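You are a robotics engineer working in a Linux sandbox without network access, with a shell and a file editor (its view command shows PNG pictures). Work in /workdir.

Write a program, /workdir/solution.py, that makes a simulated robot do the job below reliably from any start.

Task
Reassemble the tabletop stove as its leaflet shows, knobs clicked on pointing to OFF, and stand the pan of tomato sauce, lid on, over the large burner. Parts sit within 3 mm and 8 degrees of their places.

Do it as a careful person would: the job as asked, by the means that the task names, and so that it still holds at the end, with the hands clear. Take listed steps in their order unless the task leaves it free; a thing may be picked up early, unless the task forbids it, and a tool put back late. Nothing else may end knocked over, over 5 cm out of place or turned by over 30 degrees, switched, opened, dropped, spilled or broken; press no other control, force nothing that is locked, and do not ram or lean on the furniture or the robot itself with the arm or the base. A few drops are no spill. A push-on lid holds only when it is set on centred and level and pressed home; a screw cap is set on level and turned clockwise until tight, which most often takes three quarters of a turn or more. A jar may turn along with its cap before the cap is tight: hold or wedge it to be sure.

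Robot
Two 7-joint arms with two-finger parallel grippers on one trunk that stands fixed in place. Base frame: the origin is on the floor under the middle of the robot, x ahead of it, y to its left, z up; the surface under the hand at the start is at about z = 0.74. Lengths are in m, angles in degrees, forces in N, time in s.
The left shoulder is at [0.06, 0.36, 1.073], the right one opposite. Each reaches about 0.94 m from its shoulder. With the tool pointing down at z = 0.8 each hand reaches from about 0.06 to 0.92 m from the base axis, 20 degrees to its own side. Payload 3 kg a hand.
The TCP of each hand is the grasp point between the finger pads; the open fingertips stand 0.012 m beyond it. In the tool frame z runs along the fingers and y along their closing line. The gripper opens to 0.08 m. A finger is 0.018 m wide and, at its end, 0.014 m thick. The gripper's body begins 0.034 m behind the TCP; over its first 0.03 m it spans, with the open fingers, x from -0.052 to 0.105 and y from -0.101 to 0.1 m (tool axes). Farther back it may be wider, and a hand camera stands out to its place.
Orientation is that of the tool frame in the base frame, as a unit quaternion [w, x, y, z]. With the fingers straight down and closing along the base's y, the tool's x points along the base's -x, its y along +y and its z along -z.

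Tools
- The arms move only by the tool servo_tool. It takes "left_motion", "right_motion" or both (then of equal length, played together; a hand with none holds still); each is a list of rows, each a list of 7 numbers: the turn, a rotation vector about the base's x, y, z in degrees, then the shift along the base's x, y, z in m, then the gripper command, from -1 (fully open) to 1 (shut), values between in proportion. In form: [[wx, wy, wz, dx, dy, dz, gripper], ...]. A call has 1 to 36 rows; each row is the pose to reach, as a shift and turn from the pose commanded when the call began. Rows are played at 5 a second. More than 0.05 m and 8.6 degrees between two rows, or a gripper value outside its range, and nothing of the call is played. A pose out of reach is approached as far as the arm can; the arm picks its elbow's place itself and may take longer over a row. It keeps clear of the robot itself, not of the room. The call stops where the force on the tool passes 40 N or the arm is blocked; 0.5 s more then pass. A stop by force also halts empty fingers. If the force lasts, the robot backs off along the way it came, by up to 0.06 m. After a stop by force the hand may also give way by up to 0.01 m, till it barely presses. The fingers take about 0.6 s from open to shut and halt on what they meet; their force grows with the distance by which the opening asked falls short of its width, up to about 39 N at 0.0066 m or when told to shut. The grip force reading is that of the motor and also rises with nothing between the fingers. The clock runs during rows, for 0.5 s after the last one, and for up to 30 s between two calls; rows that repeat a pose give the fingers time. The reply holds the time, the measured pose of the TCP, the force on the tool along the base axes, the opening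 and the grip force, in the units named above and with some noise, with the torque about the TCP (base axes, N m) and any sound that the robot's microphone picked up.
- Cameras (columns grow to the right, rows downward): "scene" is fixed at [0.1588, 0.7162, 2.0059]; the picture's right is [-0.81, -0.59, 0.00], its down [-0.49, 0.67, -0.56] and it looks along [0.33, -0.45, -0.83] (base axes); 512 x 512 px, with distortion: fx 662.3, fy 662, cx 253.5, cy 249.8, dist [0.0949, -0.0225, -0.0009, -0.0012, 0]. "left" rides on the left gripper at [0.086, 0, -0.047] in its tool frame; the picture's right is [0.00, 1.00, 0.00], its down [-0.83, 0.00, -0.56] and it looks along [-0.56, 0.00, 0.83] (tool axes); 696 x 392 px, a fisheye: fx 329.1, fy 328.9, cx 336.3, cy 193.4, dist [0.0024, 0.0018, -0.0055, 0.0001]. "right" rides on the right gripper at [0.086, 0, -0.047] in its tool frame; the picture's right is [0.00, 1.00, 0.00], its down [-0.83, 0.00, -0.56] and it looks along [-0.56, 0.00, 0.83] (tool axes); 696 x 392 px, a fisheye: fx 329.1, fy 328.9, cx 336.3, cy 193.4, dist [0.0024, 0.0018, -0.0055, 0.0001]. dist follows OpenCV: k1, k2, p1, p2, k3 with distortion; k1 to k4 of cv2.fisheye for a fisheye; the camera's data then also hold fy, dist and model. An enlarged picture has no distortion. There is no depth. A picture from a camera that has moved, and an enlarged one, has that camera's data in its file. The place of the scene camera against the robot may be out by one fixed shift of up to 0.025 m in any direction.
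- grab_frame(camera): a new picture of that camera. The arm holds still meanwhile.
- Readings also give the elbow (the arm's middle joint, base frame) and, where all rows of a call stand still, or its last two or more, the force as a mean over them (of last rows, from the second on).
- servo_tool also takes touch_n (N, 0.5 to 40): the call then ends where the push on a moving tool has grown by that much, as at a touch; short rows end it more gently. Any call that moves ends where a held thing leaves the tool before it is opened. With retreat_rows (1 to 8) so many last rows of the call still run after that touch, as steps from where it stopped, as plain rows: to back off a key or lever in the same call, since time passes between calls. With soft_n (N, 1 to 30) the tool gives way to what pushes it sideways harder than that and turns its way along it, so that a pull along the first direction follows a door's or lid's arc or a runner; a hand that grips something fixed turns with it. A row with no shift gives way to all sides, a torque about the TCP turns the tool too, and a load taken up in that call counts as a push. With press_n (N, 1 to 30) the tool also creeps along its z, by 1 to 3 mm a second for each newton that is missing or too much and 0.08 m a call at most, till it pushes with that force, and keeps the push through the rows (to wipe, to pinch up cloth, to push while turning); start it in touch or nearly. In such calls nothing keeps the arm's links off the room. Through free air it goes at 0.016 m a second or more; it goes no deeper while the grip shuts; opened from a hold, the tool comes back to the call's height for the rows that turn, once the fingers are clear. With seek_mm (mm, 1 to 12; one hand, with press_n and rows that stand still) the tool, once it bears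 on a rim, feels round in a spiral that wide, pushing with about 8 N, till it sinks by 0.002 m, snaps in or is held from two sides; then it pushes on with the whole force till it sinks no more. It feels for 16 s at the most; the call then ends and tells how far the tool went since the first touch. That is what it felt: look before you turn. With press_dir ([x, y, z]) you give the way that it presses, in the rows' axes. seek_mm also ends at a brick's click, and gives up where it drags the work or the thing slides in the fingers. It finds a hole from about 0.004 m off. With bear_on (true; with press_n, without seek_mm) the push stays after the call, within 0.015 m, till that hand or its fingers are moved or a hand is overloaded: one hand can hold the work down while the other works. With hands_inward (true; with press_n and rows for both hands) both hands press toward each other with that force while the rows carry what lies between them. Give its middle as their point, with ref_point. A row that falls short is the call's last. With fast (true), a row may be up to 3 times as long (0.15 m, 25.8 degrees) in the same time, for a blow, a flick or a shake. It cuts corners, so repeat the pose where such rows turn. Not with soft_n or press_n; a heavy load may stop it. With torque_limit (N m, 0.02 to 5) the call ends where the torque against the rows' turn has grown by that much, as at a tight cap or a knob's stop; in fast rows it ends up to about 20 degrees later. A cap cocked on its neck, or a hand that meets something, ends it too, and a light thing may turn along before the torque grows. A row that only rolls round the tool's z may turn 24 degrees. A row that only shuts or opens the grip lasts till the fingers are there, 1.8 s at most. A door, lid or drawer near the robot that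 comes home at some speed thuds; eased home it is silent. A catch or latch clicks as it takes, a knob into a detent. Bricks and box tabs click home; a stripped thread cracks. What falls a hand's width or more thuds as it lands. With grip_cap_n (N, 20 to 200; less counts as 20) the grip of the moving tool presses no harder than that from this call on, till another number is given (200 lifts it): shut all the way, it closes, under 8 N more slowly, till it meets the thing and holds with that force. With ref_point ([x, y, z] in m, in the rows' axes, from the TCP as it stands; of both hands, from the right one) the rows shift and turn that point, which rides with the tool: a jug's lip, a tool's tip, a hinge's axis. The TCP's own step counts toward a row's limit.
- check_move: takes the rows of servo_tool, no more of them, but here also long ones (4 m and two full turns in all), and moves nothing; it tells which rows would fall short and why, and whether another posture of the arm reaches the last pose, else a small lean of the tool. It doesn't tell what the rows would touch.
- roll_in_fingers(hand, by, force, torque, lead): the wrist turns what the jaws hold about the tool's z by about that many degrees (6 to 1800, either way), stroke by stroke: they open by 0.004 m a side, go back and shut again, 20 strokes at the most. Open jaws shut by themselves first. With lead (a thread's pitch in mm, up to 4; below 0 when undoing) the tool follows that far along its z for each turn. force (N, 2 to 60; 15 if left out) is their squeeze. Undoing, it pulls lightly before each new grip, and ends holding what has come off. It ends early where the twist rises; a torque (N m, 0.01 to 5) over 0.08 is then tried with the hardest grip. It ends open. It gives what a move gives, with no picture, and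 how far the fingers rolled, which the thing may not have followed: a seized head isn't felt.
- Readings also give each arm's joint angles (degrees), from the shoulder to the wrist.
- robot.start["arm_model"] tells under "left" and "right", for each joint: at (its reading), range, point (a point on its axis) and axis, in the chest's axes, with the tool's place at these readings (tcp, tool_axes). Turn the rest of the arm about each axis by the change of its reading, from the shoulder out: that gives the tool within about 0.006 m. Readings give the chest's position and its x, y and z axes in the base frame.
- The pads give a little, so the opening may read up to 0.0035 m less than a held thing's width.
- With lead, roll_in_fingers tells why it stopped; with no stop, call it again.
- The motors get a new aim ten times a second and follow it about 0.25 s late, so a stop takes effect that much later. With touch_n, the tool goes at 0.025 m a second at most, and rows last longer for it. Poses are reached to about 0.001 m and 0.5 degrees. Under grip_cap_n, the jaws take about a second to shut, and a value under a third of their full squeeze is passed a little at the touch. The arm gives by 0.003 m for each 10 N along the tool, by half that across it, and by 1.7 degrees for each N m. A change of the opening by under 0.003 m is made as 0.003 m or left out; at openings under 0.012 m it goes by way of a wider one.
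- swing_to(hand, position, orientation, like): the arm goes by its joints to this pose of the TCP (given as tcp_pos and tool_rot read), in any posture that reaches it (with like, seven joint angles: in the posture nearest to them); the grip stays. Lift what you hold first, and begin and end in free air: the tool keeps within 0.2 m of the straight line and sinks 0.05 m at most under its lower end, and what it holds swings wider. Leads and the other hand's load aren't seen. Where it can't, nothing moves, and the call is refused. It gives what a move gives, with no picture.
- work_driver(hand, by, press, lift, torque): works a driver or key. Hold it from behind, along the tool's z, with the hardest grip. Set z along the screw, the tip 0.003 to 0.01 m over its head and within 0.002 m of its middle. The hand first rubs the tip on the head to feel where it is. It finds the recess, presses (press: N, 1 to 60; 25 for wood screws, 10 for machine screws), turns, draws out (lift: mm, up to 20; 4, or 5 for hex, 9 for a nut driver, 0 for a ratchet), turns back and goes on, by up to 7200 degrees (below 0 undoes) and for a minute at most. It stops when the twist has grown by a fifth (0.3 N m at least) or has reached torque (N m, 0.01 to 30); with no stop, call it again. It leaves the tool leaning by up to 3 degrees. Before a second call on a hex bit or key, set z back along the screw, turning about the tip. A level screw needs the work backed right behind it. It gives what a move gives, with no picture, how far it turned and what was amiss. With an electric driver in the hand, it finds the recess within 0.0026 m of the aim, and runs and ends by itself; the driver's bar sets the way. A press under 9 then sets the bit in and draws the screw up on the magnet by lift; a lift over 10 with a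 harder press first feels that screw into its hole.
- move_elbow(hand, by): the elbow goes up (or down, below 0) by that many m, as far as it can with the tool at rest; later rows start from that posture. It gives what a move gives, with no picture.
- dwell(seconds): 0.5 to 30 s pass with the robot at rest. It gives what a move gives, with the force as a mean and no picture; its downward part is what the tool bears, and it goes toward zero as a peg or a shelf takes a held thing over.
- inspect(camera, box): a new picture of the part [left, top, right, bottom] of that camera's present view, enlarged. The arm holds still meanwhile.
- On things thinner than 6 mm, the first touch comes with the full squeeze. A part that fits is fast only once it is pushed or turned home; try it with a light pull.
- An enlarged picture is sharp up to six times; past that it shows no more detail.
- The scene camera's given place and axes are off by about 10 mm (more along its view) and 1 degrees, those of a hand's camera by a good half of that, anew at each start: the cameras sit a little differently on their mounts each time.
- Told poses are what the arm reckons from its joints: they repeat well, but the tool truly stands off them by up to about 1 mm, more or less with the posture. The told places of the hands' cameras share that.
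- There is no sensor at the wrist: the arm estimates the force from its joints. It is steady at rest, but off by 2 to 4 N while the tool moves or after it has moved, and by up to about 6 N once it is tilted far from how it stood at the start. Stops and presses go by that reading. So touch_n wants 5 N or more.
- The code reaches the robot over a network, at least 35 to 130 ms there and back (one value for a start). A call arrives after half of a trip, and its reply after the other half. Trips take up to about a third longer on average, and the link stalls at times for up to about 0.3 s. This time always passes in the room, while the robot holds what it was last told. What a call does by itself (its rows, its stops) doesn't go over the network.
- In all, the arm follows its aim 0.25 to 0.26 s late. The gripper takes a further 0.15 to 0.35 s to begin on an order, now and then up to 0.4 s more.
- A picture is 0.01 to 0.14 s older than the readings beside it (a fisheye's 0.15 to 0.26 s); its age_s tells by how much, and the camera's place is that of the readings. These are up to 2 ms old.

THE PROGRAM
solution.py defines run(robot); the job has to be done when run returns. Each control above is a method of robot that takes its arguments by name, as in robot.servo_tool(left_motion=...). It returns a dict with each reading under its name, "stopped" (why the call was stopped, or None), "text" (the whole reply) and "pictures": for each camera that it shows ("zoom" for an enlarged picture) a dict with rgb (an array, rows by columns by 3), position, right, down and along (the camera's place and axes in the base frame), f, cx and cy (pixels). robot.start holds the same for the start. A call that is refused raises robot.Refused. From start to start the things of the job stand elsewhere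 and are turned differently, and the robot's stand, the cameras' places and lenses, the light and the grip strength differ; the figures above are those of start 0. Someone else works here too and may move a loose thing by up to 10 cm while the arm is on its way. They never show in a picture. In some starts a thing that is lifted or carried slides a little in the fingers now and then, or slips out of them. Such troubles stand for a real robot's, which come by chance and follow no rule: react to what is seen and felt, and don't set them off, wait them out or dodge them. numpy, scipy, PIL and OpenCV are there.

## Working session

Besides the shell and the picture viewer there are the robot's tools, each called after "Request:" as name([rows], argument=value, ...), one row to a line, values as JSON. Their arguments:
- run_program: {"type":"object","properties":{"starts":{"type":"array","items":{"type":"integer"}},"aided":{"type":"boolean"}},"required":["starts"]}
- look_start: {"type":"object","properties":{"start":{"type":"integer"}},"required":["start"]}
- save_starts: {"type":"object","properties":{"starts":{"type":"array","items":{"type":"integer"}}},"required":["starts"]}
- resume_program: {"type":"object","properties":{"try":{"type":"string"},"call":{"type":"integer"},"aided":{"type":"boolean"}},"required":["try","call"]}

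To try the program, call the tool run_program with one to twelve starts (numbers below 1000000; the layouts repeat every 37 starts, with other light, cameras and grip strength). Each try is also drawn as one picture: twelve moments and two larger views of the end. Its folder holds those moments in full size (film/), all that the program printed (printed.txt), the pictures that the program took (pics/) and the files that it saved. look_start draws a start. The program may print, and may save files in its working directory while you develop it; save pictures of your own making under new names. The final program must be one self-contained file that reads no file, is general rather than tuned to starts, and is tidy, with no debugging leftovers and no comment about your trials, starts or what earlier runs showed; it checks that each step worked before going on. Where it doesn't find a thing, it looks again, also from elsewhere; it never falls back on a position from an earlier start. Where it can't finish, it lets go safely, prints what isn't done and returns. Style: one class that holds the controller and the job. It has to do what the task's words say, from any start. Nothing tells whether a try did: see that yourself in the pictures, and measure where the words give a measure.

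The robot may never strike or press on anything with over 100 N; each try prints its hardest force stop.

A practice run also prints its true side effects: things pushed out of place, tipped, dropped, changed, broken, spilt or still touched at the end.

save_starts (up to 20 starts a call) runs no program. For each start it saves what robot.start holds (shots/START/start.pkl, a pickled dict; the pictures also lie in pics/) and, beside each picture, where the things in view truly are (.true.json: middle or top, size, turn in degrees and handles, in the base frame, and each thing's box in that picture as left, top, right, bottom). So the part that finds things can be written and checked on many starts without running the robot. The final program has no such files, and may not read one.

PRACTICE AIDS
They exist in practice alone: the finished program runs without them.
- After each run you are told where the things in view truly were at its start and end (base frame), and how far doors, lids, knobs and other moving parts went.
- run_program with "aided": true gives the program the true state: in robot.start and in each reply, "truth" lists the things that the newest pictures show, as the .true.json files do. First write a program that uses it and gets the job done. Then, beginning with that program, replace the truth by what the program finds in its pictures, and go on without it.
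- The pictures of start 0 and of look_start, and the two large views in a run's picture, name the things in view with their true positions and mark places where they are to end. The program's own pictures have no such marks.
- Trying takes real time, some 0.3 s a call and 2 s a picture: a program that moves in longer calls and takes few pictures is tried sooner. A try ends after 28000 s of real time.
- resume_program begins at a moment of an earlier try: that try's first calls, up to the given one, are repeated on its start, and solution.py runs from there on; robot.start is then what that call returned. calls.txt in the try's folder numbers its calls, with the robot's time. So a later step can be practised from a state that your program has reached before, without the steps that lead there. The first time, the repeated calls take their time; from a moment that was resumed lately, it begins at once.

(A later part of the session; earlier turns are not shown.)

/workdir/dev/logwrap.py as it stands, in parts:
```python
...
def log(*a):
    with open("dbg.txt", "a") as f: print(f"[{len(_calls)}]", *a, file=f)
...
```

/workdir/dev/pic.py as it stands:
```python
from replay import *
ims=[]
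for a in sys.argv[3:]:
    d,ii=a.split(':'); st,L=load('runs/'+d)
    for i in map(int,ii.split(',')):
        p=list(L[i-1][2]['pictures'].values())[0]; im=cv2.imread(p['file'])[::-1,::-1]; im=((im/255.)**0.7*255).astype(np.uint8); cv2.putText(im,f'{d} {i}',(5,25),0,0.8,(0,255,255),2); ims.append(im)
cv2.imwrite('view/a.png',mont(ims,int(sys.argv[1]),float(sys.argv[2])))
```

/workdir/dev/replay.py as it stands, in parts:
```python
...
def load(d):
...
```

Request:
run_program(starts=[107,108,109,110,112,113,131,114], aided=true)

```text
start 107: the program ran to its end; ended at 867 s after 321 calls; force stops 0; side effects: none; picture: runs/018_start107/film.png
truly, at the start (base frame, m): tabletop stove middle [0.622, -0.102, 0.779], turned -84.0 degrees; mixer tube middle [0.788, 0.105, 0.755], turned -118.0 degrees; large burner crown middle [0.7, 0.38, 0.749], turned -94.0 degrees; large flame cap middle [0.806, -0.124, 0.745], turned -70.0 degrees; pan stand middle [0.576, 0.217, 0.766], turned -86.0 degrees; mixer tube middle [0.816, -0.056, 0.755], turned -120.0 degrees; medium burner crown middle [0.891, 0.259, 0.749], turned -158.0 degrees; medium flame cap middle [0.811, -0.208, 0.745], turned -94.0 degrees; pan stand middle [0.737, 0.218, 0.766], turned -89.0 degrees; mixer tube middle [0.797, 0.035, 0.755], turned -95.0 degrees; small burner crown middle [0.791, 0.325, 0.749], turned -14.0 degrees; small flame cap middle [0.813, -0.295, 0.745], turned -86.0 degrees; pan stand middle [0.582, 0.363, 0.766], turned -89.0 degrees; small sauce pan middle [0.86, -0.498, 0.762], turned -101.0 degrees; pan lid middle [0.677, -0.45, 0.759], turned -90.0 degrees; control knob middle [0.487, -0.373, 0.752], turned -96.0 degrees
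truly, at the end (base frame, m): tabletop stove middle [0.622, -0.102, 0.779], turned -84.0 degrees; mixer tube middle [0.635, 0.045, 0.809], turned -123.0 degrees; large burner crown middle [0.7, 0.38, 0.749], turned -94.0 degrees; large flame cap middle [0.807, -0.125, 0.745], turned -70.0 degrees; pan stand middle [0.576, 0.217, 0.766], turned -86.0 degrees; mixer tube middle [0.853, 0.004, 0.747], turned 32.0 degrees; medium burner crown middle [0.891, 0.259, 0.749], turned -158.0 degrees; medium flame cap middle [0.811, -0.208, 0.745], turned -94.0 degrees; pan stand middle [0.737, 0.218, 0.766], turned -89.0 degrees; mixer tube middle [0.65, -0.099, 0.809], turned -103.0 degrees; small burner crown middle [0.791, 0.325, 0.749], turned -14.0 degrees; small flame cap middle [0.813, -0.295, 0.745], turned -86.0 degrees; pan stand middle [0.582, 0.363, 0.766], turned -89.0 degrees; small sauce pan middle [0.86, -0.498, 0.762], turned -101.0 degrees; pan lid middle [0.677, -0.45, 0.759], turned -90.0 degrees; control knob middle [0.487, -0.373, 0.752], turned -96.0 degrees
Setback: the tube slipped out of the fingers.
Setback: something has been moved.
Setback: something has been moved.
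Setback: something has been moved.
Setback: the hand met something on its way down to the tube.
Setback: something has been moved.
Setback: the hand met something on its way down to the tube.
Setback: something has been moved.
Setback: something has been moved.
Setback: the tube is not between the fingers.
Setback: something has been moved.
Setback: the hand met something on its way down to the tube.
Not done. Still to be fitted: tube, large crown, medium crown, small crown, large cap, medium cap, small cap, knob, knob, knob, stand, stand, stand, pan, lid.

start 108: the program ran to its end; ended at 813 s after 413 calls; force stops 0; side effects: none; picture: runs/018_start108/film.png
truly, at the start (base frame, m): tabletop stove middle [0.59, -0.116, 0.779], turned -88.0 degrees; mixer tube middle [0.737, 0.047, 0.755], turned -59.0 degrees; large burner crown middle [0.717, 0.327, 0.749], turned -84.0 degrees; large flame cap middle [0.79, -0.136, 0.745], turned -75.0 degrees; pan stand middle [0.598, 0.207, 0.766], turned -86.0 degrees; mixer tube middle [0.822, 0.038, 0.755], turned -121.0 degrees; medium burner crown middle [0.824, 0.33, 0.749], turned -107.0 degrees; medium flame cap middle [0.751, -0.235, 0.745], turned -99.0 degrees; pan stand middle [0.805, 0.193, 0.766], turned -95.0 degrees; mixer tube middle [0.782, -0.051, 0.755], turned -63.0 degrees; small burner crown middle [0.736, 0.433, 0.749], turned -38.0 degrees; small flame cap middle [0.819, -0.253, 0.745], turned -82.0 degrees; pan stand middle [0.579, 0.393, 0.766], turned -72.0 degrees; small sauce pan middle [0.89, -0.506, 0.762], turned -109.0 degrees; pan lid middle [0.689, -0.442, 0.759], turned -88.0 degrees; control knob middle [0.547, -0.38, 0.752], turned -54.0 degrees
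truly, at the end (base frame, m): tabletop stove middle [0.59, -0.116, 0.779], turned -88.0 degrees; large burner crown middle [0.608, 0.031, 0.815], turned -88.0 degrees; large flame cap middle [0.613, 0.03, 0.826], turned -94.0 degrees; pan stand middle [0.623, -0.259, 0.816], turned -88.0 degrees; medium burner crown middle [0.614, -0.116, 0.815], turned -88.0 degrees; medium flame cap middle [0.618, -0.116, 0.826], turned -77.0 degrees; pan stand middle [0.613, 0.03, 0.816], turned -88.0 degrees; small burner crown middle [0.618, -0.26, 0.815], turned -88.0 degrees; small flame cap middle [0.622, -0.26, 0.826], turned -110.0 degrees; pan stand middle [0.618, -0.115, 0.816], turned -89.0 degrees; small sauce pan middle [0.594, 0.08, 0.864], turned 112.0 degrees; pan lid middle [0.615, 0.028, 0.9], turned -86.0 degrees; control knob middle [0.516, -0.118, 0.805], turned -88.0 degrees; control knob middle [0.521, -0.263, 0.805], turned -88.0 degrees; control knob middle [0.511, 0.027, 0.805], turned -88.0 degrees; jar lid middle [0.57, 0.603, 0.747], turned -90.0 degrees
The stove is assembled and the lidded pan stands on it.

start 109: the program ran to its end; ended at 1883 s after 725 calls; force stops 0; side effects: none; picture: runs/018_start109/film.png
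truly, at the start (base frame, m): tabletop stove middle [0.595, -0.097, 0.779], turned -93.0 degrees; mixer tube middle [0.821, 0.099, 0.755], turned -73.0 degrees; large burner crown middle [0.699, 0.384, 0.749], turned -95.0 degrees; large flame cap middle [0.771, -0.133, 0.745], turned -118.0 degrees; pan stand middle [0.565, 0.214, 0.766], turned -100.0 degrees; mixer tube middle [0.781, 0.075, 0.755], turned -83.0 degrees; medium burner crown middle [0.889, 0.238, 0.749], turned -145.0 degrees; medium flame cap middle [0.793, -0.229, 0.745], turned -118.0 degrees; pan stand middle [0.761, 0.21, 0.766], turned -94.0 degrees; mixer tube middle [0.748, -0.027, 0.755], turned -93.0 degrees; small burner crown middle [0.851, 0.401, 0.749], turned -1.0 degrees; small flame cap middle [0.757, -0.312, 0.745], turned -74.0 degrees; pan stand middle [0.583, 0.391, 0.766], turned -89.0 degrees; small sauce pan middle [0.848, -0.494, 0.762], turned -106.0 degrees; pan lid middle [0.674, -0.465, 0.759], turned -88.0 degrees; control knob middle [0.509, -0.398, 0.752], turned -68.0 degrees
truly, at the end (base frame, m): tabletop stove middle [0.595, -0.097, 0.779], turned -93.0 degrees; large burner crown middle [0.627, 0.047, 0.815], turned -94.0 degrees; large flame cap middle [0.632, 0.047, 0.826], turned -101.0 degrees; pan stand middle [0.565, 0.214, 0.766], turned -100.0 degrees; medium burner crown middle [0.619, -0.098, 0.815], turned -94.0 degrees; medium flame cap middle [0.623, -0.098, 0.826], turned -122.0 degrees; pan stand middle [0.761, 0.21, 0.766], turned -94.0 degrees; small burner crown middle [0.609, -0.242, 0.815], turned -93.0 degrees; small flame cap middle [0.613, -0.242, 0.826], turned -77.0 degrees; pan stand middle [0.583, 0.391, 0.766], turned -89.0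 degrees; small sauce pan middle [0.848, -0.494, 0.762], turned -106.0 degrees; pan lid middle [0.674, -0.465, 0.759], turned -88.0 degrees; control knob middle [0.521, -0.093, 0.805], turned -94.0 degrees; control knob middle [0.513, -0.237, 0.805], turned -93.0 degrees; control knob middle [0.578, -0.456, 0.756], turned 12.0 degrees; jar lid middle [0.57, 0.603, 0.747], turned -90.0 degrees
Setback: the tube slipped out of the fingers.
Setback: the tube slipped out of the fingers.
Setback: the large crown slipped out of the fingers.
Setback: the small crown is not between the fingers.
Setback: the medium crown slipped out of the fingers.
Setback: the medium crown slipped out of the fingers.
Setback: the knob slipped out of the fingers.
Setback: cannot find the knob.
Setback: there is no way to carry the knob.
Setback: there is no way to carry the knob.
Setback: there is no way to carry the knob.
Setback: cannot find the knob.
Setback: the left camera cannot get near enough.
Setback: the left camera cannot get near enough.
Setback: the left camera cannot get near enough.
Setback: the left camera cannot get near enough.
Setback: the left camera cannot get near enough.
Not done. Still to be fitted: knob, stand, stand, stand, pan, lid.

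start 110: the program ran to its end; ended at 1512 s after 548 calls; force stops 0; side effects: none; picture: runs/018_start110/film.png
truly, at the start (base frame, m): tabletop stove middle [0.605, -0.105, 0.779], turned -94.0 degrees; mixer tube middle [0.693, 0.151, 0.755], turned -73.0 degrees; large burner crown middle [0.617, 0.326, 0.749], turned -85.0 degrees; large flame cap middle [0.797, -0.083, 0.745], turned -68.0 degrees; pan stand middle [0.546, 0.208, 0.766], turned -93.0 degrees; mixer tube middle [0.815, 0.073, 0.755], turned -110.0 degrees; medium burner crown middle [0.913, 0.333, 0.749], turned -147.0 degrees; medium flame cap middle [0.799, -0.225, 0.745], turned -110.0 degrees; pan stand middle [0.812, 0.212, 0.766], turned -83.0 degrees; mixer tube middle [0.755, 0.063, 0.755], turned -83.0 degrees; small burner crown middle [0.73, 0.387, 0.749], turned -5.0 degrees; small flame cap middle [0.767, -0.3, 0.745], turned -90.0 degrees; pan stand middle [0.487, 0.376, 0.766], turned -76.0 degrees; small sauce pan middle [0.895, -0.491, 0.762], turned -117.0 degrees; pan lid middle [0.682, -0.451, 0.759], turned -91.0 degrees; control knob middle [0.429, -0.34, 0.752], turned -46.0 degrees
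truly, at the end (base frame, m): tabletop stove middle [0.605, -0.105, 0.779], turned -94.0 degrees; mixer tube middle [0.643, 0.038, 0.809], turned -70.0 degrees; large burner crown middle [0.617, 0.326, 0.749], turned -85.0 degrees; large flame cap middle [0.42, 0.2, 0.745], turned -68.0 degrees; pan stand middle [0.546, 0.208, 0.766], turned -93.0 degrees; mixer tube middle [0.633, -0.107, 0.809], turned -114.0 degrees; medium burner crown middle [0.913, 0.333, 0.749], turned -147.0 degrees; medium flame cap middle [0.799, -0.225, 0.745], turned -110.0 degrees; pan stand middle [0.812, 0.212, 0.766], turned -83.0 degrees; mixer tube middle [0.73, 0.022, 0.755], turned -84.0 degrees; small burner crown middle [0.73, 0.387, 0.749], turned -5.0 degrees; small flame cap middle [0.767, -0.3, 0.745], turned -90.0 degrees; pan stand middle [0.487, 0.376, 0.766], turned -76.0 degrees; small sauce pan middle [0.895, -0.491, 0.762], turned -117.0 degrees; pan lid middle [0.682, -0.451, 0.759], turned -91.0 degrees; control knob middle [0.429, -0.34, 0.752], turned -46.0 degrees
Setback: the tube slipped out of the fingers.
Setback: the tube slipped out of the fingers.
Setback: there is no way to carry the tube.
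Setback: there is no way to carry the tube.
Setback: there is no way to carry the tube.
Setback: there is no way to carry the tube.
Setback: cannot find the tube.
Setback: cannot find the tube.
Setback: there is no way to carry the tube.
Setback: cannot find the tube.
Setback: cannot find the tube.
Not done. Still to be fitted: tube, large crown, medium crown, small crown, large cap, medium cap, small cap, knob, knob, knob, stand, stand, stand, pan, lid.

start 112: the program ran to its end; ended at 795 s after 300 calls; force stops 0; side effects: none; picture: runs/018_start112/film.png
truly, at the start (base frame, m): tabletop stove middle [0.587, -0.126, 0.779], turned -90.0 degrees; mixer tube middle [0.737, 0.037, 0.755], turned -78.0 degrees; large burner crown middle [0.714, 0.334, 0.749], turned -74.0 degrees; large flame cap middle [0.788, -0.137, 0.745], turned -103.0 degrees; pan stand middle [0.611, 0.186, 0.766], turned -84.0 degrees; mixer tube middle [0.782, 0.076, 0.755], turned -111.0 degrees; medium burner crown middle [0.905, 0.33, 0.749], turned -125.0 degrees; medium flame cap middle [0.77, -0.238, 0.745], turned -71.0 degrees; pan stand middle [0.833, 0.191, 0.766], turned -69.0 degrees; mixer tube middle [0.825, -0.066, 0.755], turned -92.0 degrees; small burner crown middle [0.739, 0.434, 0.749], turned -54.0 degrees; small flame cap middle [0.794, -0.308, 0.745], turned -90.0 degrees; pan stand middle [0.568, 0.349, 0.766], turned -88.0 degrees; small sauce pan middle [0.881, -0.492, 0.762], turned -107.0 degrees; pan lid middle [0.684, -0.444, 0.759], turned -92.0 degrees; control knob middle [0.552, -0.39, 0.752], turned -47.0 degrees
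truly, at the end (base frame, m): tabletop stove middle [0.587, -0.126, 0.779], turned -90.0 degrees; mixer tube middle [0.737, -0.046, 0.747], turned -134.0 degrees; large burner crown middle [0.714, 0.334, 0.749], turned -74.0 degrees; large flame cap middle [0.788, -0.137, 0.745], turned -103.0 degrees; pan stand middle [0.611, 0.186, 0.766], turned -84.0 degrees; mixer tube middle [0.615, -0.127, 0.809], turned -114.0 degrees; medium burner crown middle [0.905, 0.33, 0.749], turned -125.0 degrees; medium flame cap middle [0.77, -0.238, 0.745], turned -71.0 degrees; pan stand middle [0.833, 0.191, 0.766], turned -69.0 degrees; mixer tube middle [0.825, -0.066, 0.755], turned -92.0 degrees; small burner crown middle [0.739, 0.434, 0.749], turned -54.0 degrees; small flame cap middle [0.794, -0.308, 0.745], turned -90.0 degrees; pan stand middle [0.568, 0.349, 0.766], turned -88.0 degrees; small sauce pan middle [0.881, -0.492, 0.762], turned -107.0 degrees; pan lid middle [0.684, -0.444, 0.759], turned -92.0 degrees; control knob middle [0.552, -0.39, 0.752], turned -47.0 degrees
Setback: the tube slipped out of the fingers.
Setback: the tube slipped out of the fingers.
Setback: something has been moved.
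Setback: something has been moved.
Setback: something has been moved.
Setback: something has been moved.
Setback: something has been moved.
Setback: something has been moved.
Setback: something has been moved.
Setback: something has been moved.
Setback: something has been moved.
Setback: something has been moved.
Setback: something has been moved.
Not done. Still to be fitted: tube, tube, large crown, medium crown, small crown, large cap, medium cap, small cap, knob, knob, knob, stand, stand, stand, pan, lid.

start 113: the program ran to its end; ended at 1681 s after 596 calls; force stops 0; side effects: none; picture: runs/018_start113/film.png
truly, at the start (base frame, m): tabletop stove middle [0.59, -0.111, 0.779], turned -94.0 degrees; mixer tube middle [0.835, 0.016, 0.755], turned -121.0 degrees; large burner crown middle [0.662, 0.382, 0.749], turned -80.0 degrees; large flame cap middle [0.788, -0.114, 0.745], turned -81.0 degrees; pan stand middle [0.604, 0.217, 0.766], turned -97.0 degrees; mixer tube middle [0.753, -0.002, 0.755], turned -55.0 degrees; medium burner crown middle [0.878, 0.308, 0.749], turned -128.0 degrees; medium flame cap middle [0.811, -0.207, 0.745], turned -112.0 degrees; pan stand middle [0.83, 0.184, 0.766], turned -83.0 degrees; mixer tube middle [0.795, 0.06, 0.755], turned -57.0 degrees; small burner crown middle [0.82, 0.434, 0.749], turned -52.0 degrees; small flame cap middle [0.755, -0.294, 0.745], turned -106.0 degrees; pan stand middle [0.542, 0.388, 0.766], turned -94.0 degrees; small sauce pan middle [0.894, -0.491, 0.762], turned -114.0 degrees; pan lid middle [0.681, -0.485, 0.759], turned -83.0 degrees; control knob middle [0.499, -0.381, 0.752], turned -57.0 degrees
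truly, at the end (base frame, m): tabletop stove middle [0.59, -0.111, 0.779], turned -94.0 degrees; large burner crown middle [0.625, 0.032, 0.815], turned -94.0 degrees; large flame cap middle [0.63, 0.032, 0.826], turned -104.0 degrees; pan stand middle [0.604, 0.217, 0.766], turned -97.0 degrees; medium burner crown middle [0.614, -0.113, 0.815], turned -95.0 degrees; medium flame cap middle [0.619, -0.114, 0.826], turned -118.0 degrees; pan stand middle [0.83, 0.184, 0.766], turned -83.0 degrees; small burner crown middle [0.604, -0.258, 0.815], turned -94.0 degrees; small flame cap middle [0.609, -0.257, 0.826], turned -105.0 degrees; pan stand middle [0.542, 0.388, 0.766], turned -94.0 degrees; small sauce pan middle [0.894, -0.491, 0.762], turned -114.0 degrees; pan lid middle [0.681, -0.485, 0.759], turned -83.0 degrees; control knob middle [0.506, -0.251, 0.805], turned -94.0 degrees; control knob middle [0.445, -0.253, 0.756], turned -73.0 degrees; control knob middle [0.459, -0.377, 0.755], turned -94.0 degrees; jar lid middle [0.57, 0.603, 0.747], turned -90.0 degrees
Setback: the small cap slipped out of the fingers.
Setback: the knob slipped out of the fingers.
Setback: something has been moved.
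Setback: cannot find the knob.
Setback: the hand met something on its way down to the knob.
Setback: the hand met something on its way down to the knob.
Setback: the knob slipped out of the fingers.
Setback: cannot find the knob.
Setback: something has been moved.
Setback: there is no way to carry the knob.
Setback: there is no way to carry the knob.
Not done. Still to be fitted: knob, knob, stand, stand, stand, pan, lid.

start 131: the program ran to its end; ended at 985 s after 373 calls; force stops 0; side effects: none; picture: runs/018_start131/film.png
truly, at the start (base frame, m): tabletop stove middle [0.604, -0.104, 0.779], turned -95.0 degrees; mixer tube middle [0.837, 0.105, 0.755], turned -72.0 degrees; large burner crown middle [0.726, 0.343, 0.749], turned -70.0 degrees; large flame cap middle [0.787, -0.073, 0.745], turned -91.0 degrees; pan stand middle [0.535, 0.216, 0.766], turned -94.0 degrees; mixer tube middle [0.765, -0.017, 0.755], turned -95.0 degrees; medium burner crown middle [0.932, 0.277, 0.749], turned -92.0 degrees; medium flame cap middle [0.8, -0.15, 0.745], turned -81.0 degrees; pan stand middle [0.744, 0.215, 0.766], turned -80.0 degrees; mixer tube middle [0.811, 0.017, 0.755], turned -93.0 degrees; small burner crown middle [0.842, 0.349, 0.749], turned -46.0 degrees; small flame cap middle [0.821, -0.257, 0.745], turned -97.0 degrees; pan stand middle [0.589, 0.373, 0.766], turned -102.0 degrees; small sauce pan middle [0.906, -0.509, 0.762], turned -94.0 degrees; pan lid middle [0.678, -0.45, 0.759], turned -87.0 degrees; control knob middle [0.56, -0.402, 0.752], turned -84.0 degrees
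truly, at the end (base frame, m): tabletop stove middle [0.604, -0.104, 0.779], turned -95.0 degrees; mixer tube middle [0.784, 0.023, 0.747], turned -93.0 degrees; large burner crown middle [0.726, 0.343, 0.749], turned -70.0 degrees; large flame cap middle [0.787, -0.073, 0.745], turned -91.0 degrees; pan stand middle [0.535, 0.216, 0.766], turned -94.0 degrees; mixer tube middle [0.632, -0.107, 0.809], turned -94.0 degrees; medium burner crown middle [0.932, 0.277, 0.749], turned -92.0 degrees; medium flame cap middle [0.8, -0.15, 0.745], turned -81.0 degrees; pan stand middle [0.744, 0.215, 0.766], turned -80.0 degrees; mixer tube middle [0.619, -0.251, 0.809], turned -88.0 degrees; small burner crown middle [0.842, 0.349, 0.749], turned -46.0 degrees; small flame cap middle [0.821, -0.257, 0.745], turned -97.0 degrees; pan stand middle [0.589, 0.373, 0.766], turned -102.0 degrees; small sauce pan middle [0.906, -0.509, 0.762], turned -94.0 degrees; pan lid middle [0.678, -0.45, 0.759], turned -87.0 degrees; control knob middle [0.56, -0.402, 0.752], turned -84.0 degrees
Setback: the tube slipped out of the fingers.
Setback: cannot find the tube.
Setback: the tube slipped out of the fingers.
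Setback: the fingers did not close on the tube.
Setback: something has been moved.
Setback: the fingers did not close on the tube.
Setback: something has been moved.
Setback: the hand met something on its way down to the tube.
Setback: something has been moved.
Setback: the fingers did not close on the tube.
Setback: something has been moved.
Not done. Still to be fitted: tube, large crown, medium crown, small crown, large cap, medium cap, small cap, knob, knob, knob, stand, stand, stand, pan, lid.

start 114: the program ran to its end; ended at 1380 s after 666 calls; force stops 0; side effects: none; picture: runs/018_start114/film.png
truly, at the start (base frame, m): tabletop stove middle [0.624, -0.117, 0.779], turned -86.0 degrees; mixer tube middle [0.815, 0.105, 0.755], turned -108.0 degrees; large burner crown middle [0.726, 0.343, 0.749], turned -70.0 degrees; large flame cap middle [0.818, -0.115, 0.745], turned -82.0 degrees; pan stand middle [0.575, 0.208, 0.766], turned -84.0 degrees; mixer tube middle [0.814, 0.04, 0.755], turned -88.0 degrees; medium burner crown middle [0.896, 0.299, 0.749], turned -108.0 degrees; medium flame cap middle [0.826, -0.199, 0.745], turned -98.0 degrees; pan stand middle [0.744, 0.227, 0.766], turned -90.0 degrees; mixer tube middle [0.806, -0.019, 0.755], turned -63.0 degrees; small burner crown middle [0.868, 0.415, 0.749], turned -40.0 degrees; small flame cap middle [0.782, -0.312, 0.745], turned -86.0 degrees; pan stand middle [0.58, 0.381, 0.766], turned -58.0 degrees; small sauce pan middle [0.825, -0.511, 0.762], turned -91.0 degrees; pan lid middle [0.673, -0.45, 0.759], turned -92.0 degrees; control knob middle [0.445, -0.356, 0.752], turned -43.0 degrees
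truly, at the end (base frame, m): tabletop stove middle [0.624, -0.117, 0.779], turned -86.0 degrees; large burner crown middle [0.638, 0.03, 0.815], turned -86.0 degrees; large flame cap middle [0.642, 0.03, 0.826], turned -98.0 degrees; pan stand middle [0.662, -0.259, 0.816], turned -86.0 degrees; medium burner crown middle [0.646, -0.115, 0.815], turned -86.0 degrees; medium flame cap middle [0.651, -0.115, 0.826], turned -89.0 degrees; pan stand middle [0.652, -0.115, 0.816], turned -86.0 degrees; small burner crown middle [0.658, -0.26, 0.815], turned -85.0 degrees; small flame cap middle [0.663, -0.26, 0.826], turned -81.0 degrees; pan stand middle [0.642, 0.03, 0.816], turned -86.0 degrees; small sauce pan middle [0.621, 0.08, 0.864], turned 114.0 degrees; pan lid middle [0.643, 0.03, 0.9], turned -88.0 degrees; control knob middle [0.54, 0.023, 0.805], turned -86.0 degrees; control knob middle [0.55, -0.122, 0.805], turned -87.0 degrees; control knob middle [0.56, -0.266, 0.805], turned -86.0 degrees; jar lid middle [0.57, 0.603, 0.747], turned -90.0 degrees
Setback: something has been moved.
Setback: the medium cap slipped out of the fingers.
Setback: the stand slipped out of the fingers.
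Setback: the knob slipped out of the fingers.
The stove is assembled and the lidded pan stands on it.
```

```bash
cd /workdir; for r in 107 112; do echo == $r; grep -vE "still|base|hold|found" runs/018_start$r/dbg.txt | awk '/slipped/{p=1} p' | cut -c1-140 | awk 'NR<=48'; done
```

```text
== 107
[104] TROUBLE the tube slipped out of the fingers
[114] located tube [868.5   6.9 740.5 108.7  63. ] 0.48
[116] 252s tube [859.2  -7.4 740.    0.    0. ] -> place left [170.  35.   0.] [  0.662  -0.243   0.823 175.801  34.967   0.013] 5.3
[121]    gone tube 85 0.36
[121] TROUBLE something has been moved
[130] located tube [842.7   7.3 746.4 -32.8  81.1] 0.51
[132] 302s tube [857.7  -3.  740.    0.    0. ] -> place left [170.  35.   0.] [  0.662  -0.243   0.823 175.801  34.967   0.013] 4.7
[136]    gone tube 85 0.34
[136] TROUBLE something has been moved
[145] located tube [842.3   7.7 744.1 141.1  80.9] 0.49
[147] 343s tube [857.3  -3.1 740.   -0.    0. ] -> place left [170.  35.   0.] [  0.662  -0.243   0.823 175.801  34.967   0.013] 4.7
[151]    gone tube 85 0.39
[151] TROUBLE something has been moved
[160] located tube [868.3 -30.2 741.2 141.7  61.9] 0.38
[162] 385s tube [855.5  -4.2 740.    0.    0. ] -> place left [-180.   35.    0.] [  0.662  -0.243   0.823 175.801  34.967   0.013] 4.6
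[166]    above [855.8  -4.2 740.    0.    0. ] 0.44 84 
[167]    short 5.2 off [1.  0.2] push -1.8
[168] TROUBLE the hand met something on its way down to the tube
[192] located tube [864.3 -61.6 746.9 -98.2  56.3] 0.5
[194] 488s tube [859.1  -8.5 740.   -0.    0. ] -> place right [180.  35.   0.] [ 0.665 -0.242  0.823 45.801 35.031  0.017] 5.7
[196]    gone tube 85 0.37
[196] TROUBLE something has been moved
[206] located tube [ 869.7    8.4  740.3 -156.8   57.2] 0.44
[208] unwind [-40.5, -20.5, 64.0, 126.0, 20.3, 64.7, 13.1]
[209]     to [3.6, -9.1, 23.9, 126.7, 4.4, 61.6, 25.3]
[212] 546s tube [850.4   7.2 740.   -0.    0. ] -> place left [180.  35.   0.] [  0.662  -0.243   0.823 175.801  34.967   0.013] 4.0
[215] unwind [-55.7, -47.4, 54.7, 140.8, 38.2, 75.1, -23.2]
[216]     to [4.1, -25.4, 4.1, 143.4, 1.7, 62.2, 7.5]
[219]    above [849.9   6.9 740.   -0.    0. ] 0.44 85 
[220]    short 6.3 off [ 1.9 -0.8] push -0.5
[221] TROUBLE the hand met something on its way down to the tube
[246] located tube [849.5   3.9 736.9  20.8  50.9] 0.38
[248] clear large cap [ 806.5 -124.1  740.    -0.     0. ] 5 1.2
[248] 660s large cap [ 806.5 -124.1  740.    -0.     0. ] -> away right [-20.  -0.   0.] [  0.42   -0.18    0.754 -20.     -0.      0.   ] 1
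[251]    gone tube 81 0.15
[251] TROUBLE something has been moved
[260] located tube [863.5 -62.5 749.5  79.2  49. ] 0.45
[262] 700s tube [858.7  -7.  740.    0.    0. ] -> place left [-180.   40.    0.] [  0.661  -0.243   0.823 175.801  39.967   0.013] 5.1
[267]    gone tube 86 0.37
[267] TROUBLE something has been moved
[276] located tube [842.4   7.4 745.6 -38.3  79.7] 0.49
[278] 750s tube [856.1  -4.1 740.    0.    0. ] -> place left [-180.   35.    0.] [  0.662  -0.243   0.823 175.801  34.967   0.013] 4.6
[282]    above [855.9  -4.1 740.    0.    0. ] 0.43 85 
[283]    short -0.3 off [ 0.8 -0.6] push 0.6
[284] TROUBLE the tube is not between the fingers
[293] located tube [842.7   7.2 744.4 132.5  81.1] 0.51
[295] 795s tube [845.    7.3 740.    0.    0. ] -> place left [-180.   30.    0.] [  0.662  -0.243   0.823 165.801  29.97    0.018] 3.2
[299]    gone tube 81 0.33
== 112
[48] TROUBLE the tube slipped out of the fingers
[57] located tube [ 771.1   62.2  740.7 -106.     0.4] 0.9
[57] 153s tube [ 771.1   62.2  740.  -106.     0. ] -> place left [-146.    4.    0.] [   0.616   -0.126    0.821 -149.447    4.       0.   
[60]    above [ 770.6   61.7  739.7 -106.     0. ] 0.85 81 
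[61]    short 0.3 off [0.6 0.1] push -0.9
[62]    close [ 770.7   62.   739.7 -106.     0. ] 0.95 81 off [ 0.4 -0.4 -0.3]
[63]    gap 0.0133 of 0.014
[71]    ! the force on the tool changed by as much as w None
[71]    short 12.2 off [0.5 0.1] push 0.4
[75]    short 0.1 off [ 0.4 -0.3] push 3.7
[79]    CHECK tube [0.5 0.3 0.4] [-0.4 -0.4 -0. ] 0.9 62
[79] 198s tube [738.6  37.3 740.   -0.    0. ] -> place right [180.  -0.   0.] [   0.617   -0.271    0.82  -179.421    0.018    0.025] 1.6
[84]    above [736.   37.6 739.4  -0.    0. ] 0.66 82 
[85]    short 0.1 off [0.8 0.6] push 1.2
[86]    close [735.9  37.3 739.    0.    0.1] 0.83 81 off [ 1.   0.8 -0.5]
[88]    gap 0.013 of 0.014
[91]    ! INJECTED the held thing left the tool None
[91] TROUBLE the tube slipped out of the fingers
[100] located tube [869.3 -16.4 744.7  22.2  46.8] 0.34
[102] 252s tube [734.3 -45.1 740.    0.    0. ] -> place right [-180.   -0.    0.] [   0.617   -0.271    0.82  -179.421    0.018    0.025] 1
[105]    gone tube 81 0.31
[105] TROUBLE something has been moved
[114] located tube [614.4  22.2 810.2  39.7  41.6] 0.33
[116] 290s tube [734.1 -44.3 740.   -0.    0. ] -> place right [180.  -0.   0.] [   0.617   -0.271    0.82  -179.421    0.018    0.025] 1.2
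[119]    gone tube 82 0.27
[119] TROUBLE something has been moved
[128] located tube [ 615.5   24.8  807.8 -141.    40.5] 0.36
[130] 326s tube [734.6 -44.5 740.    0.    0. ] -> place right [-180.   -0.    0.] [   0.617   -0.271    0.82  -179.421    0.018    0.025] 1
[133]    gone tube 82 0.36
[133] TROUBLE something has been moved
[142] located tube [866.5   7.6 746.9  68.6  49.5] 0.37
[144] 363s tube [734.7 -44.7 740.   -0.    0. ] -> place right [180.  -0.   0.] [   0.617   -0.271    0.82  -179.421    0.018    0.025] 1.2
[147]    gone tube 81 0.31
[147] TROUBLE something has been moved
[156] located tube [866.3   8.6 746.7  91.5  50.4] 0.33
[158] 400s tube [734. -44. 740.  -0.   0.] -> place right [180.  -0.   0.] [   0.617   -0.271    0.82  -179.421    0.018    0.025] 1.2
[161]    gone tube 81 0.32
[161] TROUBLE something has been moved
[170] located tube [866.4   8.1 746.1  54.1  50. ] 0.33
[172] 437s tube [734.2 -45.6 740.    0.    0. ] -> place right [-180.   -0.    0.] [   0.617   -0.271    0.82  -179.421    0.018    0.025] 1
[175]    gone tube 81 0.37
[175] TROUBLE something has been moved
[184] located tube [867.7  11.3 747.1 128.4  48.5] 0.35
[186] 475s tube [735.2 -44.  740.    0.    0. ] -> place right [-180.   -0.    0.] [   0.617   -0.271    0.82  -179.421    0.018    0.025] 1
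[189]    gone tube 82 0.37
[189] TROUBLE something has been moved
[198] located tube [739.5 -39.8 741.  -35.9  87.4] 0.36
[200] 511s tube [734.4 -45.6 740.    0.    0. ] -> place right [-180.   -0.    0.] [   0.617   -0.271    0.82  -179.421    0.018    0.025] 1
```

```bash
cd /workdir; for r in 109 113; do echo == $r; grep -vE "still|base|hold|found" runs/018_start$r/dbg.txt | awk '/knob slipped/{p=1} p' | cut -c1-140 | awk 'NR<=42'; python3 - <<EOF
import pickle
st,L=pickle.load(open('runs/018_start$r/log.pkl','rb'))
last=None
for i,c in enumerate(L):
    for t in c[2].get('truth',[]):
        if 'knob' in t['name'] and t['tilt']>5:
            k=(t['centre'],t['tilt'])
            if k!=last and (last is None or i%1==0): 
                if not hasattr(pickle,'seen'): pickle.seen=[]
                if k not in pickle.seen: print(i+1,k); pickle.seen.append(k)
EOF
done
```

```text
== 109
[461] TROUBLE the knob slipped out of the fingers
[470] located knob [ 499.8 -166.2  783.   -93.    46.7] 0.23
[495] located knob [ 645.2 -141.8  832.2 -102.1   50.1] 0.36
[501] located knob [ 850.2 -265.5  739.  -108.6   50.9] 0.39
[507] located knob [ 580.5 -453.1  749.   -82.7   35.3] 0.45
[513] located knob [ 823.4 -541.6  762.6 -104.4   46.5] 0.55
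[520] located knob [464.  -78.2 761.2 -87.4 110.3] 0.27
[526] located knob [ 882.6  -35.6  761.4 -115.1  139.2] 0.42
[532] located knob [536.5 146.1 753.2 -84.8  47.2] 0.35
[533] unwind [59.7, -37.3, -45.4, 142.0, -27.8, 68.6, 31.8]
[534]     to [4.6, -25.7, 3.7, 143.4, 1.7, 62.2, 7.1]
[540] located knob [ 667.1  145.6  771.9 -151.2   59.3] 0.3
[540] TROUBLE cannot find the knob
[547] located knob [ 498.1 -171.5  782.4  106.    62.9] 0.23
[549] TROUBLE there is no way to carry the knob
[558] unwind [119.6, 48.3, -107.0, 123.2, 46.4, 79.6, -5.9]
[559]     to [4.6, -8.9, 23.2, 126.5, 3.9, 62.0, 25.7]
[573] located knob [ 684.1 -147.2  781.2 -117.6   60.4] 0.31
[598] located knob [ 647.1 -142.7  830.8 -109.3   50.4] 0.39
[604] located knob [ 850.8 -271.2  738.    54.9   48.9] 0.4
[610] located knob [ 580.  -453.2  748.    12.2   31.2] 0.47
[612] unwind [67.0, -10.5, -36.7, 126.7, -7.0, 61.7, 34.0]
[613]     to [4.1, -9.1, 23.5, 126.7, 4.4, 61.7, 25.1]
[620] located knob [ 808.4 -585.   767.5 -101.6   60.5] 0.64
[620] clear knob [ 808.4 -585.   767.5 -101.6   60.5] 10 inf
[620] TROUBLE there is no way to carry the knob
[626] located knob [ 815.3 -551.4  773.3  -97.8   67.6] 0.57
[651] located knob [ 810.1 -585.8  764.5 -101.5   51.6] 0.63
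[651] clear knob [ 810.1 -585.8  764.5 -101.5   51.6] 10 inf
[651] TROUBLE there is no way to carry the knob
[657] located knob [ 811.2 -548.9  783.4  -91.7   73.6] 0.48
[681] located knob [ 888.  -316.2  752.3 -110.    68.7] 0.38
[687] located knob [ 851.1 -278.2  738.3   73.8   57.8] 0.39
[693] located knob [ 578.2 -449.4  748.1  -23.8   38.4] 0.5
[699] located knob [ 629.5 -136.3  840.5 -104.5   46.4] 0.49
[706] located knob [883.6 -28.6 754.6  96.3 122.3] 0.49
[712] located knob [489.4 -97.2 784.1  90.   66.6] 0.32
[718] located knob [876.5 128.2 755.2  12.1  69.5] 0.39
[724] located knob [550.1 130.3 734.2  80.1  59. ] 0.34
[724] TROUBLE cannot find the knob
[724] TROUBLE the left camera cannot get near enough
[724] TROUBLE the left camera cannot get near enough
== 113
[272] TROUBLE the knob slipped out of the fingers
[282] located knob [ 445.8 -374.5  751.1  -87.8   81.3] 0.53
[284] 618s knob [ 499.9 -381.9  740.    32.     0. ] -> place right [32. -0.  0.] [ 0.506 -0.25   0.819 -4.079 -0.064 -0.013] 1.5
[286]    gone knob 99 0.31
[286] TROUBLE something has been moved
[296] located knob [ 450.  -372.7  748.   -80.2   58.4] 0.51
[321] located knob [ 450.5 -375.9  748.7  110.1   59.8] 0.54
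[327] located knob [ 440.9 -354.7  746.1  132.    56.6] 0.44
[333] located knob [ 853.6 -581.1  788.8  -60.6  139.7] 0.41
[339] located knob [ 848.8 -279.1  736.4   52.8   60.9] 0.39
[346] located knob [507.7 -96.  789.5  76.4  57.1] 0.28
[352] located knob [ 856.   -49.8  733.3 -179.9   55.4] 0.49
[358] located knob [558.  128.2 749.7 -97.5  41.5] 0.29
[364] located knob [862.5 192.7 752.2 109.1  52.3] 0.32
[364] TROUBLE cannot find the knob
[370] located knob [ 453.1 -376.6  743.5  -76.4   25.7] 0.49
[372] 948s knob [ 499.9 -381.9  740.    32.     0. ] -> place right [32. -0.  0.] [ 0.506 -0.25   0.819 -4.079 -0.064 -0.013] 1.4
[377]    above [ 499.9 -381.6  739.6   32.5    0. ] 0.91 107 
[378]    short -0.5 off [ 0.1 -0. ] push -0.6
[379]    close [ 499.7 -381.6  739.9   32.4    0.1] 0.82 94 off [-0.3  0.1  0.8]
[381]    gap 0.0112 of 0.0112
[389]    short 0.5 off [ 0.5 -0.3] push 6.3
[390]    ! the force on the tool changed by as much as w snap
[390]    short -0.2 off [0.1 0. ] push -4.9
[394]    CHECK knob [-0.  -0.2 -0.2] [ 0.  -0.6  0.2] 0.8 106
[400] 1001s knob [ 453.9 -376.   740.   -86.5    0. ] -> place right [ 4. -0.  0.] [ 0.517 -0.106  0.82  85.853  0.009 -0.063] 4.4
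[403]    above [ 453.2 -375.1  739.9  -76.8    0. ] 0.58 100 
[403] 1011s knob [ 453.2 -375.1  739.9  -76.8    0. ] -> place right [13.  0.  0.] [ 0.517 -0.106  0.82  85.853  0.009 -0.063] 4.7
[405]    above [ 452.9 -374.3  739.6   77.4    0. ] 0.59 97 turned
[405] 1014s knob [ 452.9 -374.3  739.6   77.4    0. ] -> place right [167.  -0.  -0.] [ 0.517 -0.106  0.82  85.853  0.009 -0.063] 4.7
[407]    above [ 452.5 -374.4  739.7 -115.     0. ] 0.5 114 turned
[407] 1022s knob [ 427.2 -372.9  740.   -37.1    0. ] -> place right [143.  -0.   0.] [  0.517  -0.106   0.82  175.853   0.063   0.009] 2.4
[409]    above [ 425.6 -372.2  739.7  -37.1    0. ] 0.9 95 
[410]    ! the force on the tool changed by as much as w None
[410]    short 10.3 off [0.2 0. ] push -0.4
[410] TROUBLE the hand met something on its way down to the knob
[429] 1063s knob [ 425.6 -372.5  740.   -36.2    0. ] -> place right [144.  -0.   0.] [  0.517  -0.106   0.82  175.853   0.063   0.009] 1.6
[433]    above [ 425.5 -372.2  739.8  -37.1    0. ] 0.91 97 
[434]    ! the force on the tool changed by as much as w None
[434]    short 9.6 off [-0.4 -0.4] push -0.4
[434] TROUBLE the hand met something on its way down to the knob
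[452] 1133s knob [ 426.1 -372.7  740.   -36.2    0. ] -> place right [144.  -0.   0.] [  0.517  -0.106   0.82  175.853   0.063   0.009] 2.4
```

```bash
cd /workdir; python3 dev/pic.py 3 0.7 018_start109:503,505,507 018_start113:277,279,282 018_start112:96,98,100 2>&1 | tail -1; python3 - <<'EOF'
import pickle
for r,a,b in ((109,460,510),(113,270,300)):
    st,L=pickle.load(open(f'runs/018_start{r}/log.pkl','rb'))
    print([i+1 for i in range(a,b) if L[i][0]=='inspect'])
    print({(tuple(t['centre']),t['tilt'],tuple(t['foot_top_z'])) for c in L[a:b] for t in c[2].get('truth',[]) if 'knob' in t['name'] and t['tilt']>5})
st,L=pickle.load(open(f'runs/018_start112/log.pkl','rb'));print([i+1 for i in range(90,101) if L[i][0]=='inspect'])
EOF
```

```text
[466, 468, 470, 491, 493, 495, 497, 499, 501, 503, 505, 507, 509]
set()
[277, 279, 282, 291, 293, 296]
set()
[96, 98, 100]
```

View /workdir/view/a.png

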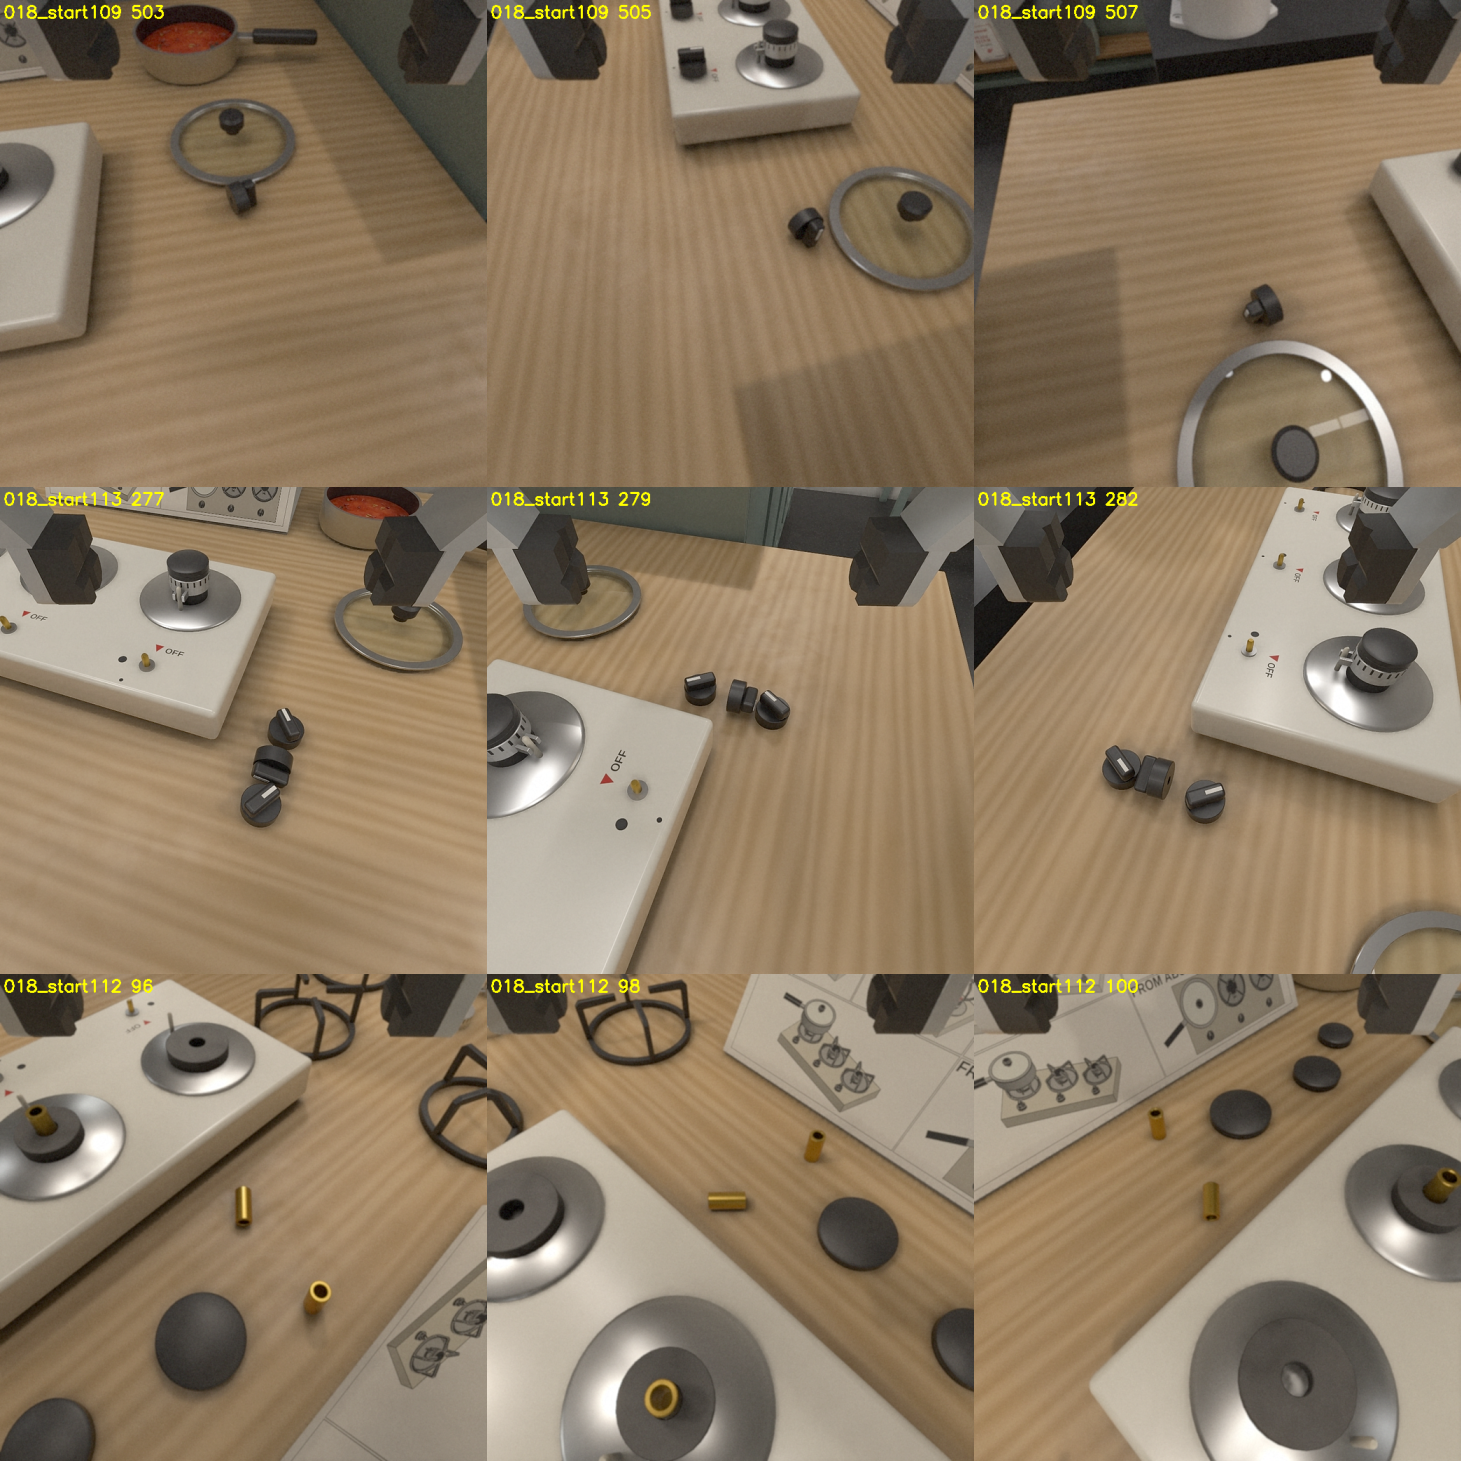

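```bash
cd /workdir; python3 - <<'EOF'
import pickle
for r,a,b in ((109,460,725),(113,270,590)):
    st,L=pickle.load(open(f'runs/018_start{r}/log.pkl','rb'))
    print({(t['name'],tuple(t['centre']),t['tilt'],tuple(t['foot_top_z'])) for c in L[a:b] for t in c[2].get('truth',[]) if 'knob' in t['name']})
EOF
```

```text
{('control knob', (0.521, -0.093, 0.805), 0, (0.792, 0.817))}
{('control knob', (0.499, -0.381, 0.752), 0, (0.74, 0.765)), ('control knob', (0.499, -0.381, 0.828), 0, (0.816, 0.841)), ('control knob', (0.5, -0.381, 0.752), 0, (0.74, 0.765)), ('control knob', (0.506, -0.251, 0.805), 0, (0.792, 0.817)), ('control knob', (0.506, -0.25, 0.857), 1, (0.844, 0.87)), ('control knob', (0.499, -0.381, 0.772), 0, (0.76, 0.785)), ('control knob', (0.506, -0.25, 0.825), 0, (0.812, 0.837)), ('control knob', (0.506, -0.25, 0.822), 1, (0.809, 0.834)), ('control knob', (0.499, -0.382, 0.753), 0, (0.74, 0.765)), ('control knob', (0.507, -0.251, 0.806), 0, (0.793, 0.818))}
```

```bash
cd /workdir; cat > dev/founds.py <<'EOF'
import sys,re,collections,numpy as np
S=collections.defaultdict(list)
for d in sys.argv[1:]:
    try: L=open(d+'/dbg.txt').read().splitlines()
    except: continue
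    kind=None
    for n,l in enumerate(L):
        if 'slipped' in l and ('tube' in l or 'knob' in l) and '018' in d: break
        m=re.match(r'\[\d+\] found (.*?) \[.*\] ([\d.]+) ([\d.]+)',l)
        if m: S['detect',m[1].split()[-1]].append((float(m[2]),d[5:],n))
        m=re.match(r'\[\d+\] \d+s (.*?) \[',l)
        if m: kind=m[1].split()[-1]
        m=re.match(r'\[\d+\] +(above|close) \[.*?\] ([\d.]+) ',l)
        if m: S[m[1],kind].append((float(m[2]),d[5:],n))
for k in sorted(S):
    v=sorted(S[k]); print(k,len(v),np.percentile([x[0] for x in v],[5,50]).round(2),[x[0] for x in v[:7]],v[0][1:])
EOF
python3 dev/founds.py runs/01[4-8]_*; grep -h "found \(tube\|knob\)" runs/018_start1{07,12,13,09}/dbg.txt | awk -F'[][]' '$2>95' | sed 's/.*found \([a-z]*\).*\] /\1 /' | tr '\n' ';'
```

```text
('above', 'cap') 113 [0.92 0.95] [0.81, 0.86, 0.9, 0.91, 0.92, 0.92, 0.92] ('018_start114', 154)
('above', 'crown') 157 [0.64 0.72] [0.49, 0.55, 0.6, 0.62, 0.63, 0.64, 0.64] ('016_start21', 103)
('above', 'knob') 100 [0.83 0.9 ] [0.63, 0.81, 0.81, 0.82, 0.82, 0.83, 0.83] ('015_start6', 179)
('above', 'lid') 30 [0.72 0.79] [0.65, 0.68, 0.76, 0.76, 0.76, 0.77, 0.77] ('017_start105', 373)
('above', 'pan') 27 [0.72 0.78] [0.71, 0.71, 0.73, 0.73, 0.74, 0.74, 0.75] ('014_start7', 260)
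('above', 'stand') 106 [0.76 0.91] [0.7, 0.7, 0.7, 0.76, 0.76, 0.76, 0.77] ('014_start7', 256)
('above', 'tube') 126 [0.7  0.83] [0.62, 0.67, 0.67, 0.69, 0.69, 0.69, 0.7] ('016_start18', 35)
('close', 'cap') 110 [0.7  0.85] [0.0, 0.64, 0.68, 0.69, 0.69, 0.7, 0.71] ('014_start7', 166)
('close', 'crown') 154 [0.74 0.78] [0.68, 0.69, 0.71, 0.72, 0.72, 0.72, 0.72] ('017_start105', 133)
('close', 'knob') 94 [0.75 0.8 ] [0.59, 0.72, 0.74, 0.75, 0.75, 0.75, 0.75] ('015_start6', 181)
('close', 'lid') 29 [0.73 0.81] [0.73, 0.73, 0.73, 0.77, 0.77, 0.77, 0.79] ('017_start105', 375)
('close', 'pan') 27 [0.75 0.79] [0.75, 0.75, 0.76, 0.77, 0.77, 0.77, 0.78] ('015_start8', 225)
('close', 'stand') 84 [0.85 0.9 ] [0.83, 0.83, 0.84, 0.85, 0.85, 0.86, 0.86] ('014_start3', 216)
('close', 'tube') 126 [0.87 0.92] [0.83, 0.85, 0.86, 0.87, 0.87, 0.87, 0.87] ('016_start17', 34)
('detect', 'cap') 232 [0.84 0.91] [0.73, 0.73, 0.74, 0.77, 0.77, 0.78, 0.79] ('018_start112', 11)
('detect', 'crown') 169 [0.61 0.74] [0.51, 0.53, 0.54, 0.56, 0.57, 0.6, 0.6] ('015_start20', 168)
('detect', 'knob') 255 [0.77 0.89] [0.7, 0.71, 0.72, 0.73, 0.73, 0.74, 0.74] ('018_start109', 14)
('detect', 'lid') 99 [0.82 0.86] [0.78, 0.8, 0.8, 0.81, 0.81, 0.82, 0.82] ('015_start20', 109)
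('detect', 'pan') 98 [0.58 0.64] [0.53, 0.55, 0.57, 0.58, 0.58, 0.58, 0.59] ('018_start114', 17)
('detect', 'stand') 260 [0.84 0.9 ] [0.69, 0.76, 0.8, 0.81, 0.81, 0.82, 0.82] ('015_start20', 115)
('detect', 'tube') 130 [0.62 0.71] [0.6, 0.6, 0.61, 0.62, 0.62, 0.62, 0.62] ('016_start6', 15)
tube 0.73 0.46;tube 0.63 0.35;tube 0.67 0.39;tube 0.66 0.38;knob 0.87 0.63;knob 0.88 0.45;knob 0.84 0.44;tube 0.68 0.41;tube 0.67 0.4;knob 0.91 0.7;knob 0.89 0.68;knob 0.91 0.63;tube 0.65 0.37;tube 0.72 0.45;tube 0.67 0.39;tube 0.64 0.36;tube 0.65 0.38;tube 0.63 0.34;tube 0.6 0.31;tube 0.62 0.32;tube 0.63 0.34;tube 0.59 0.3;tube 0.58 0.29;tube 0.56 0.26;tube 0.61 0.31;tube 0.56 0.26;tube 0.56 0.26;knob 0.56 0.27;knob 0.62 0.31;knob 0.85 0.35;knob 0.67 0.27;knob 0.92 0.33;knob 0.63 0.25;knob 0.8 0.28;
```

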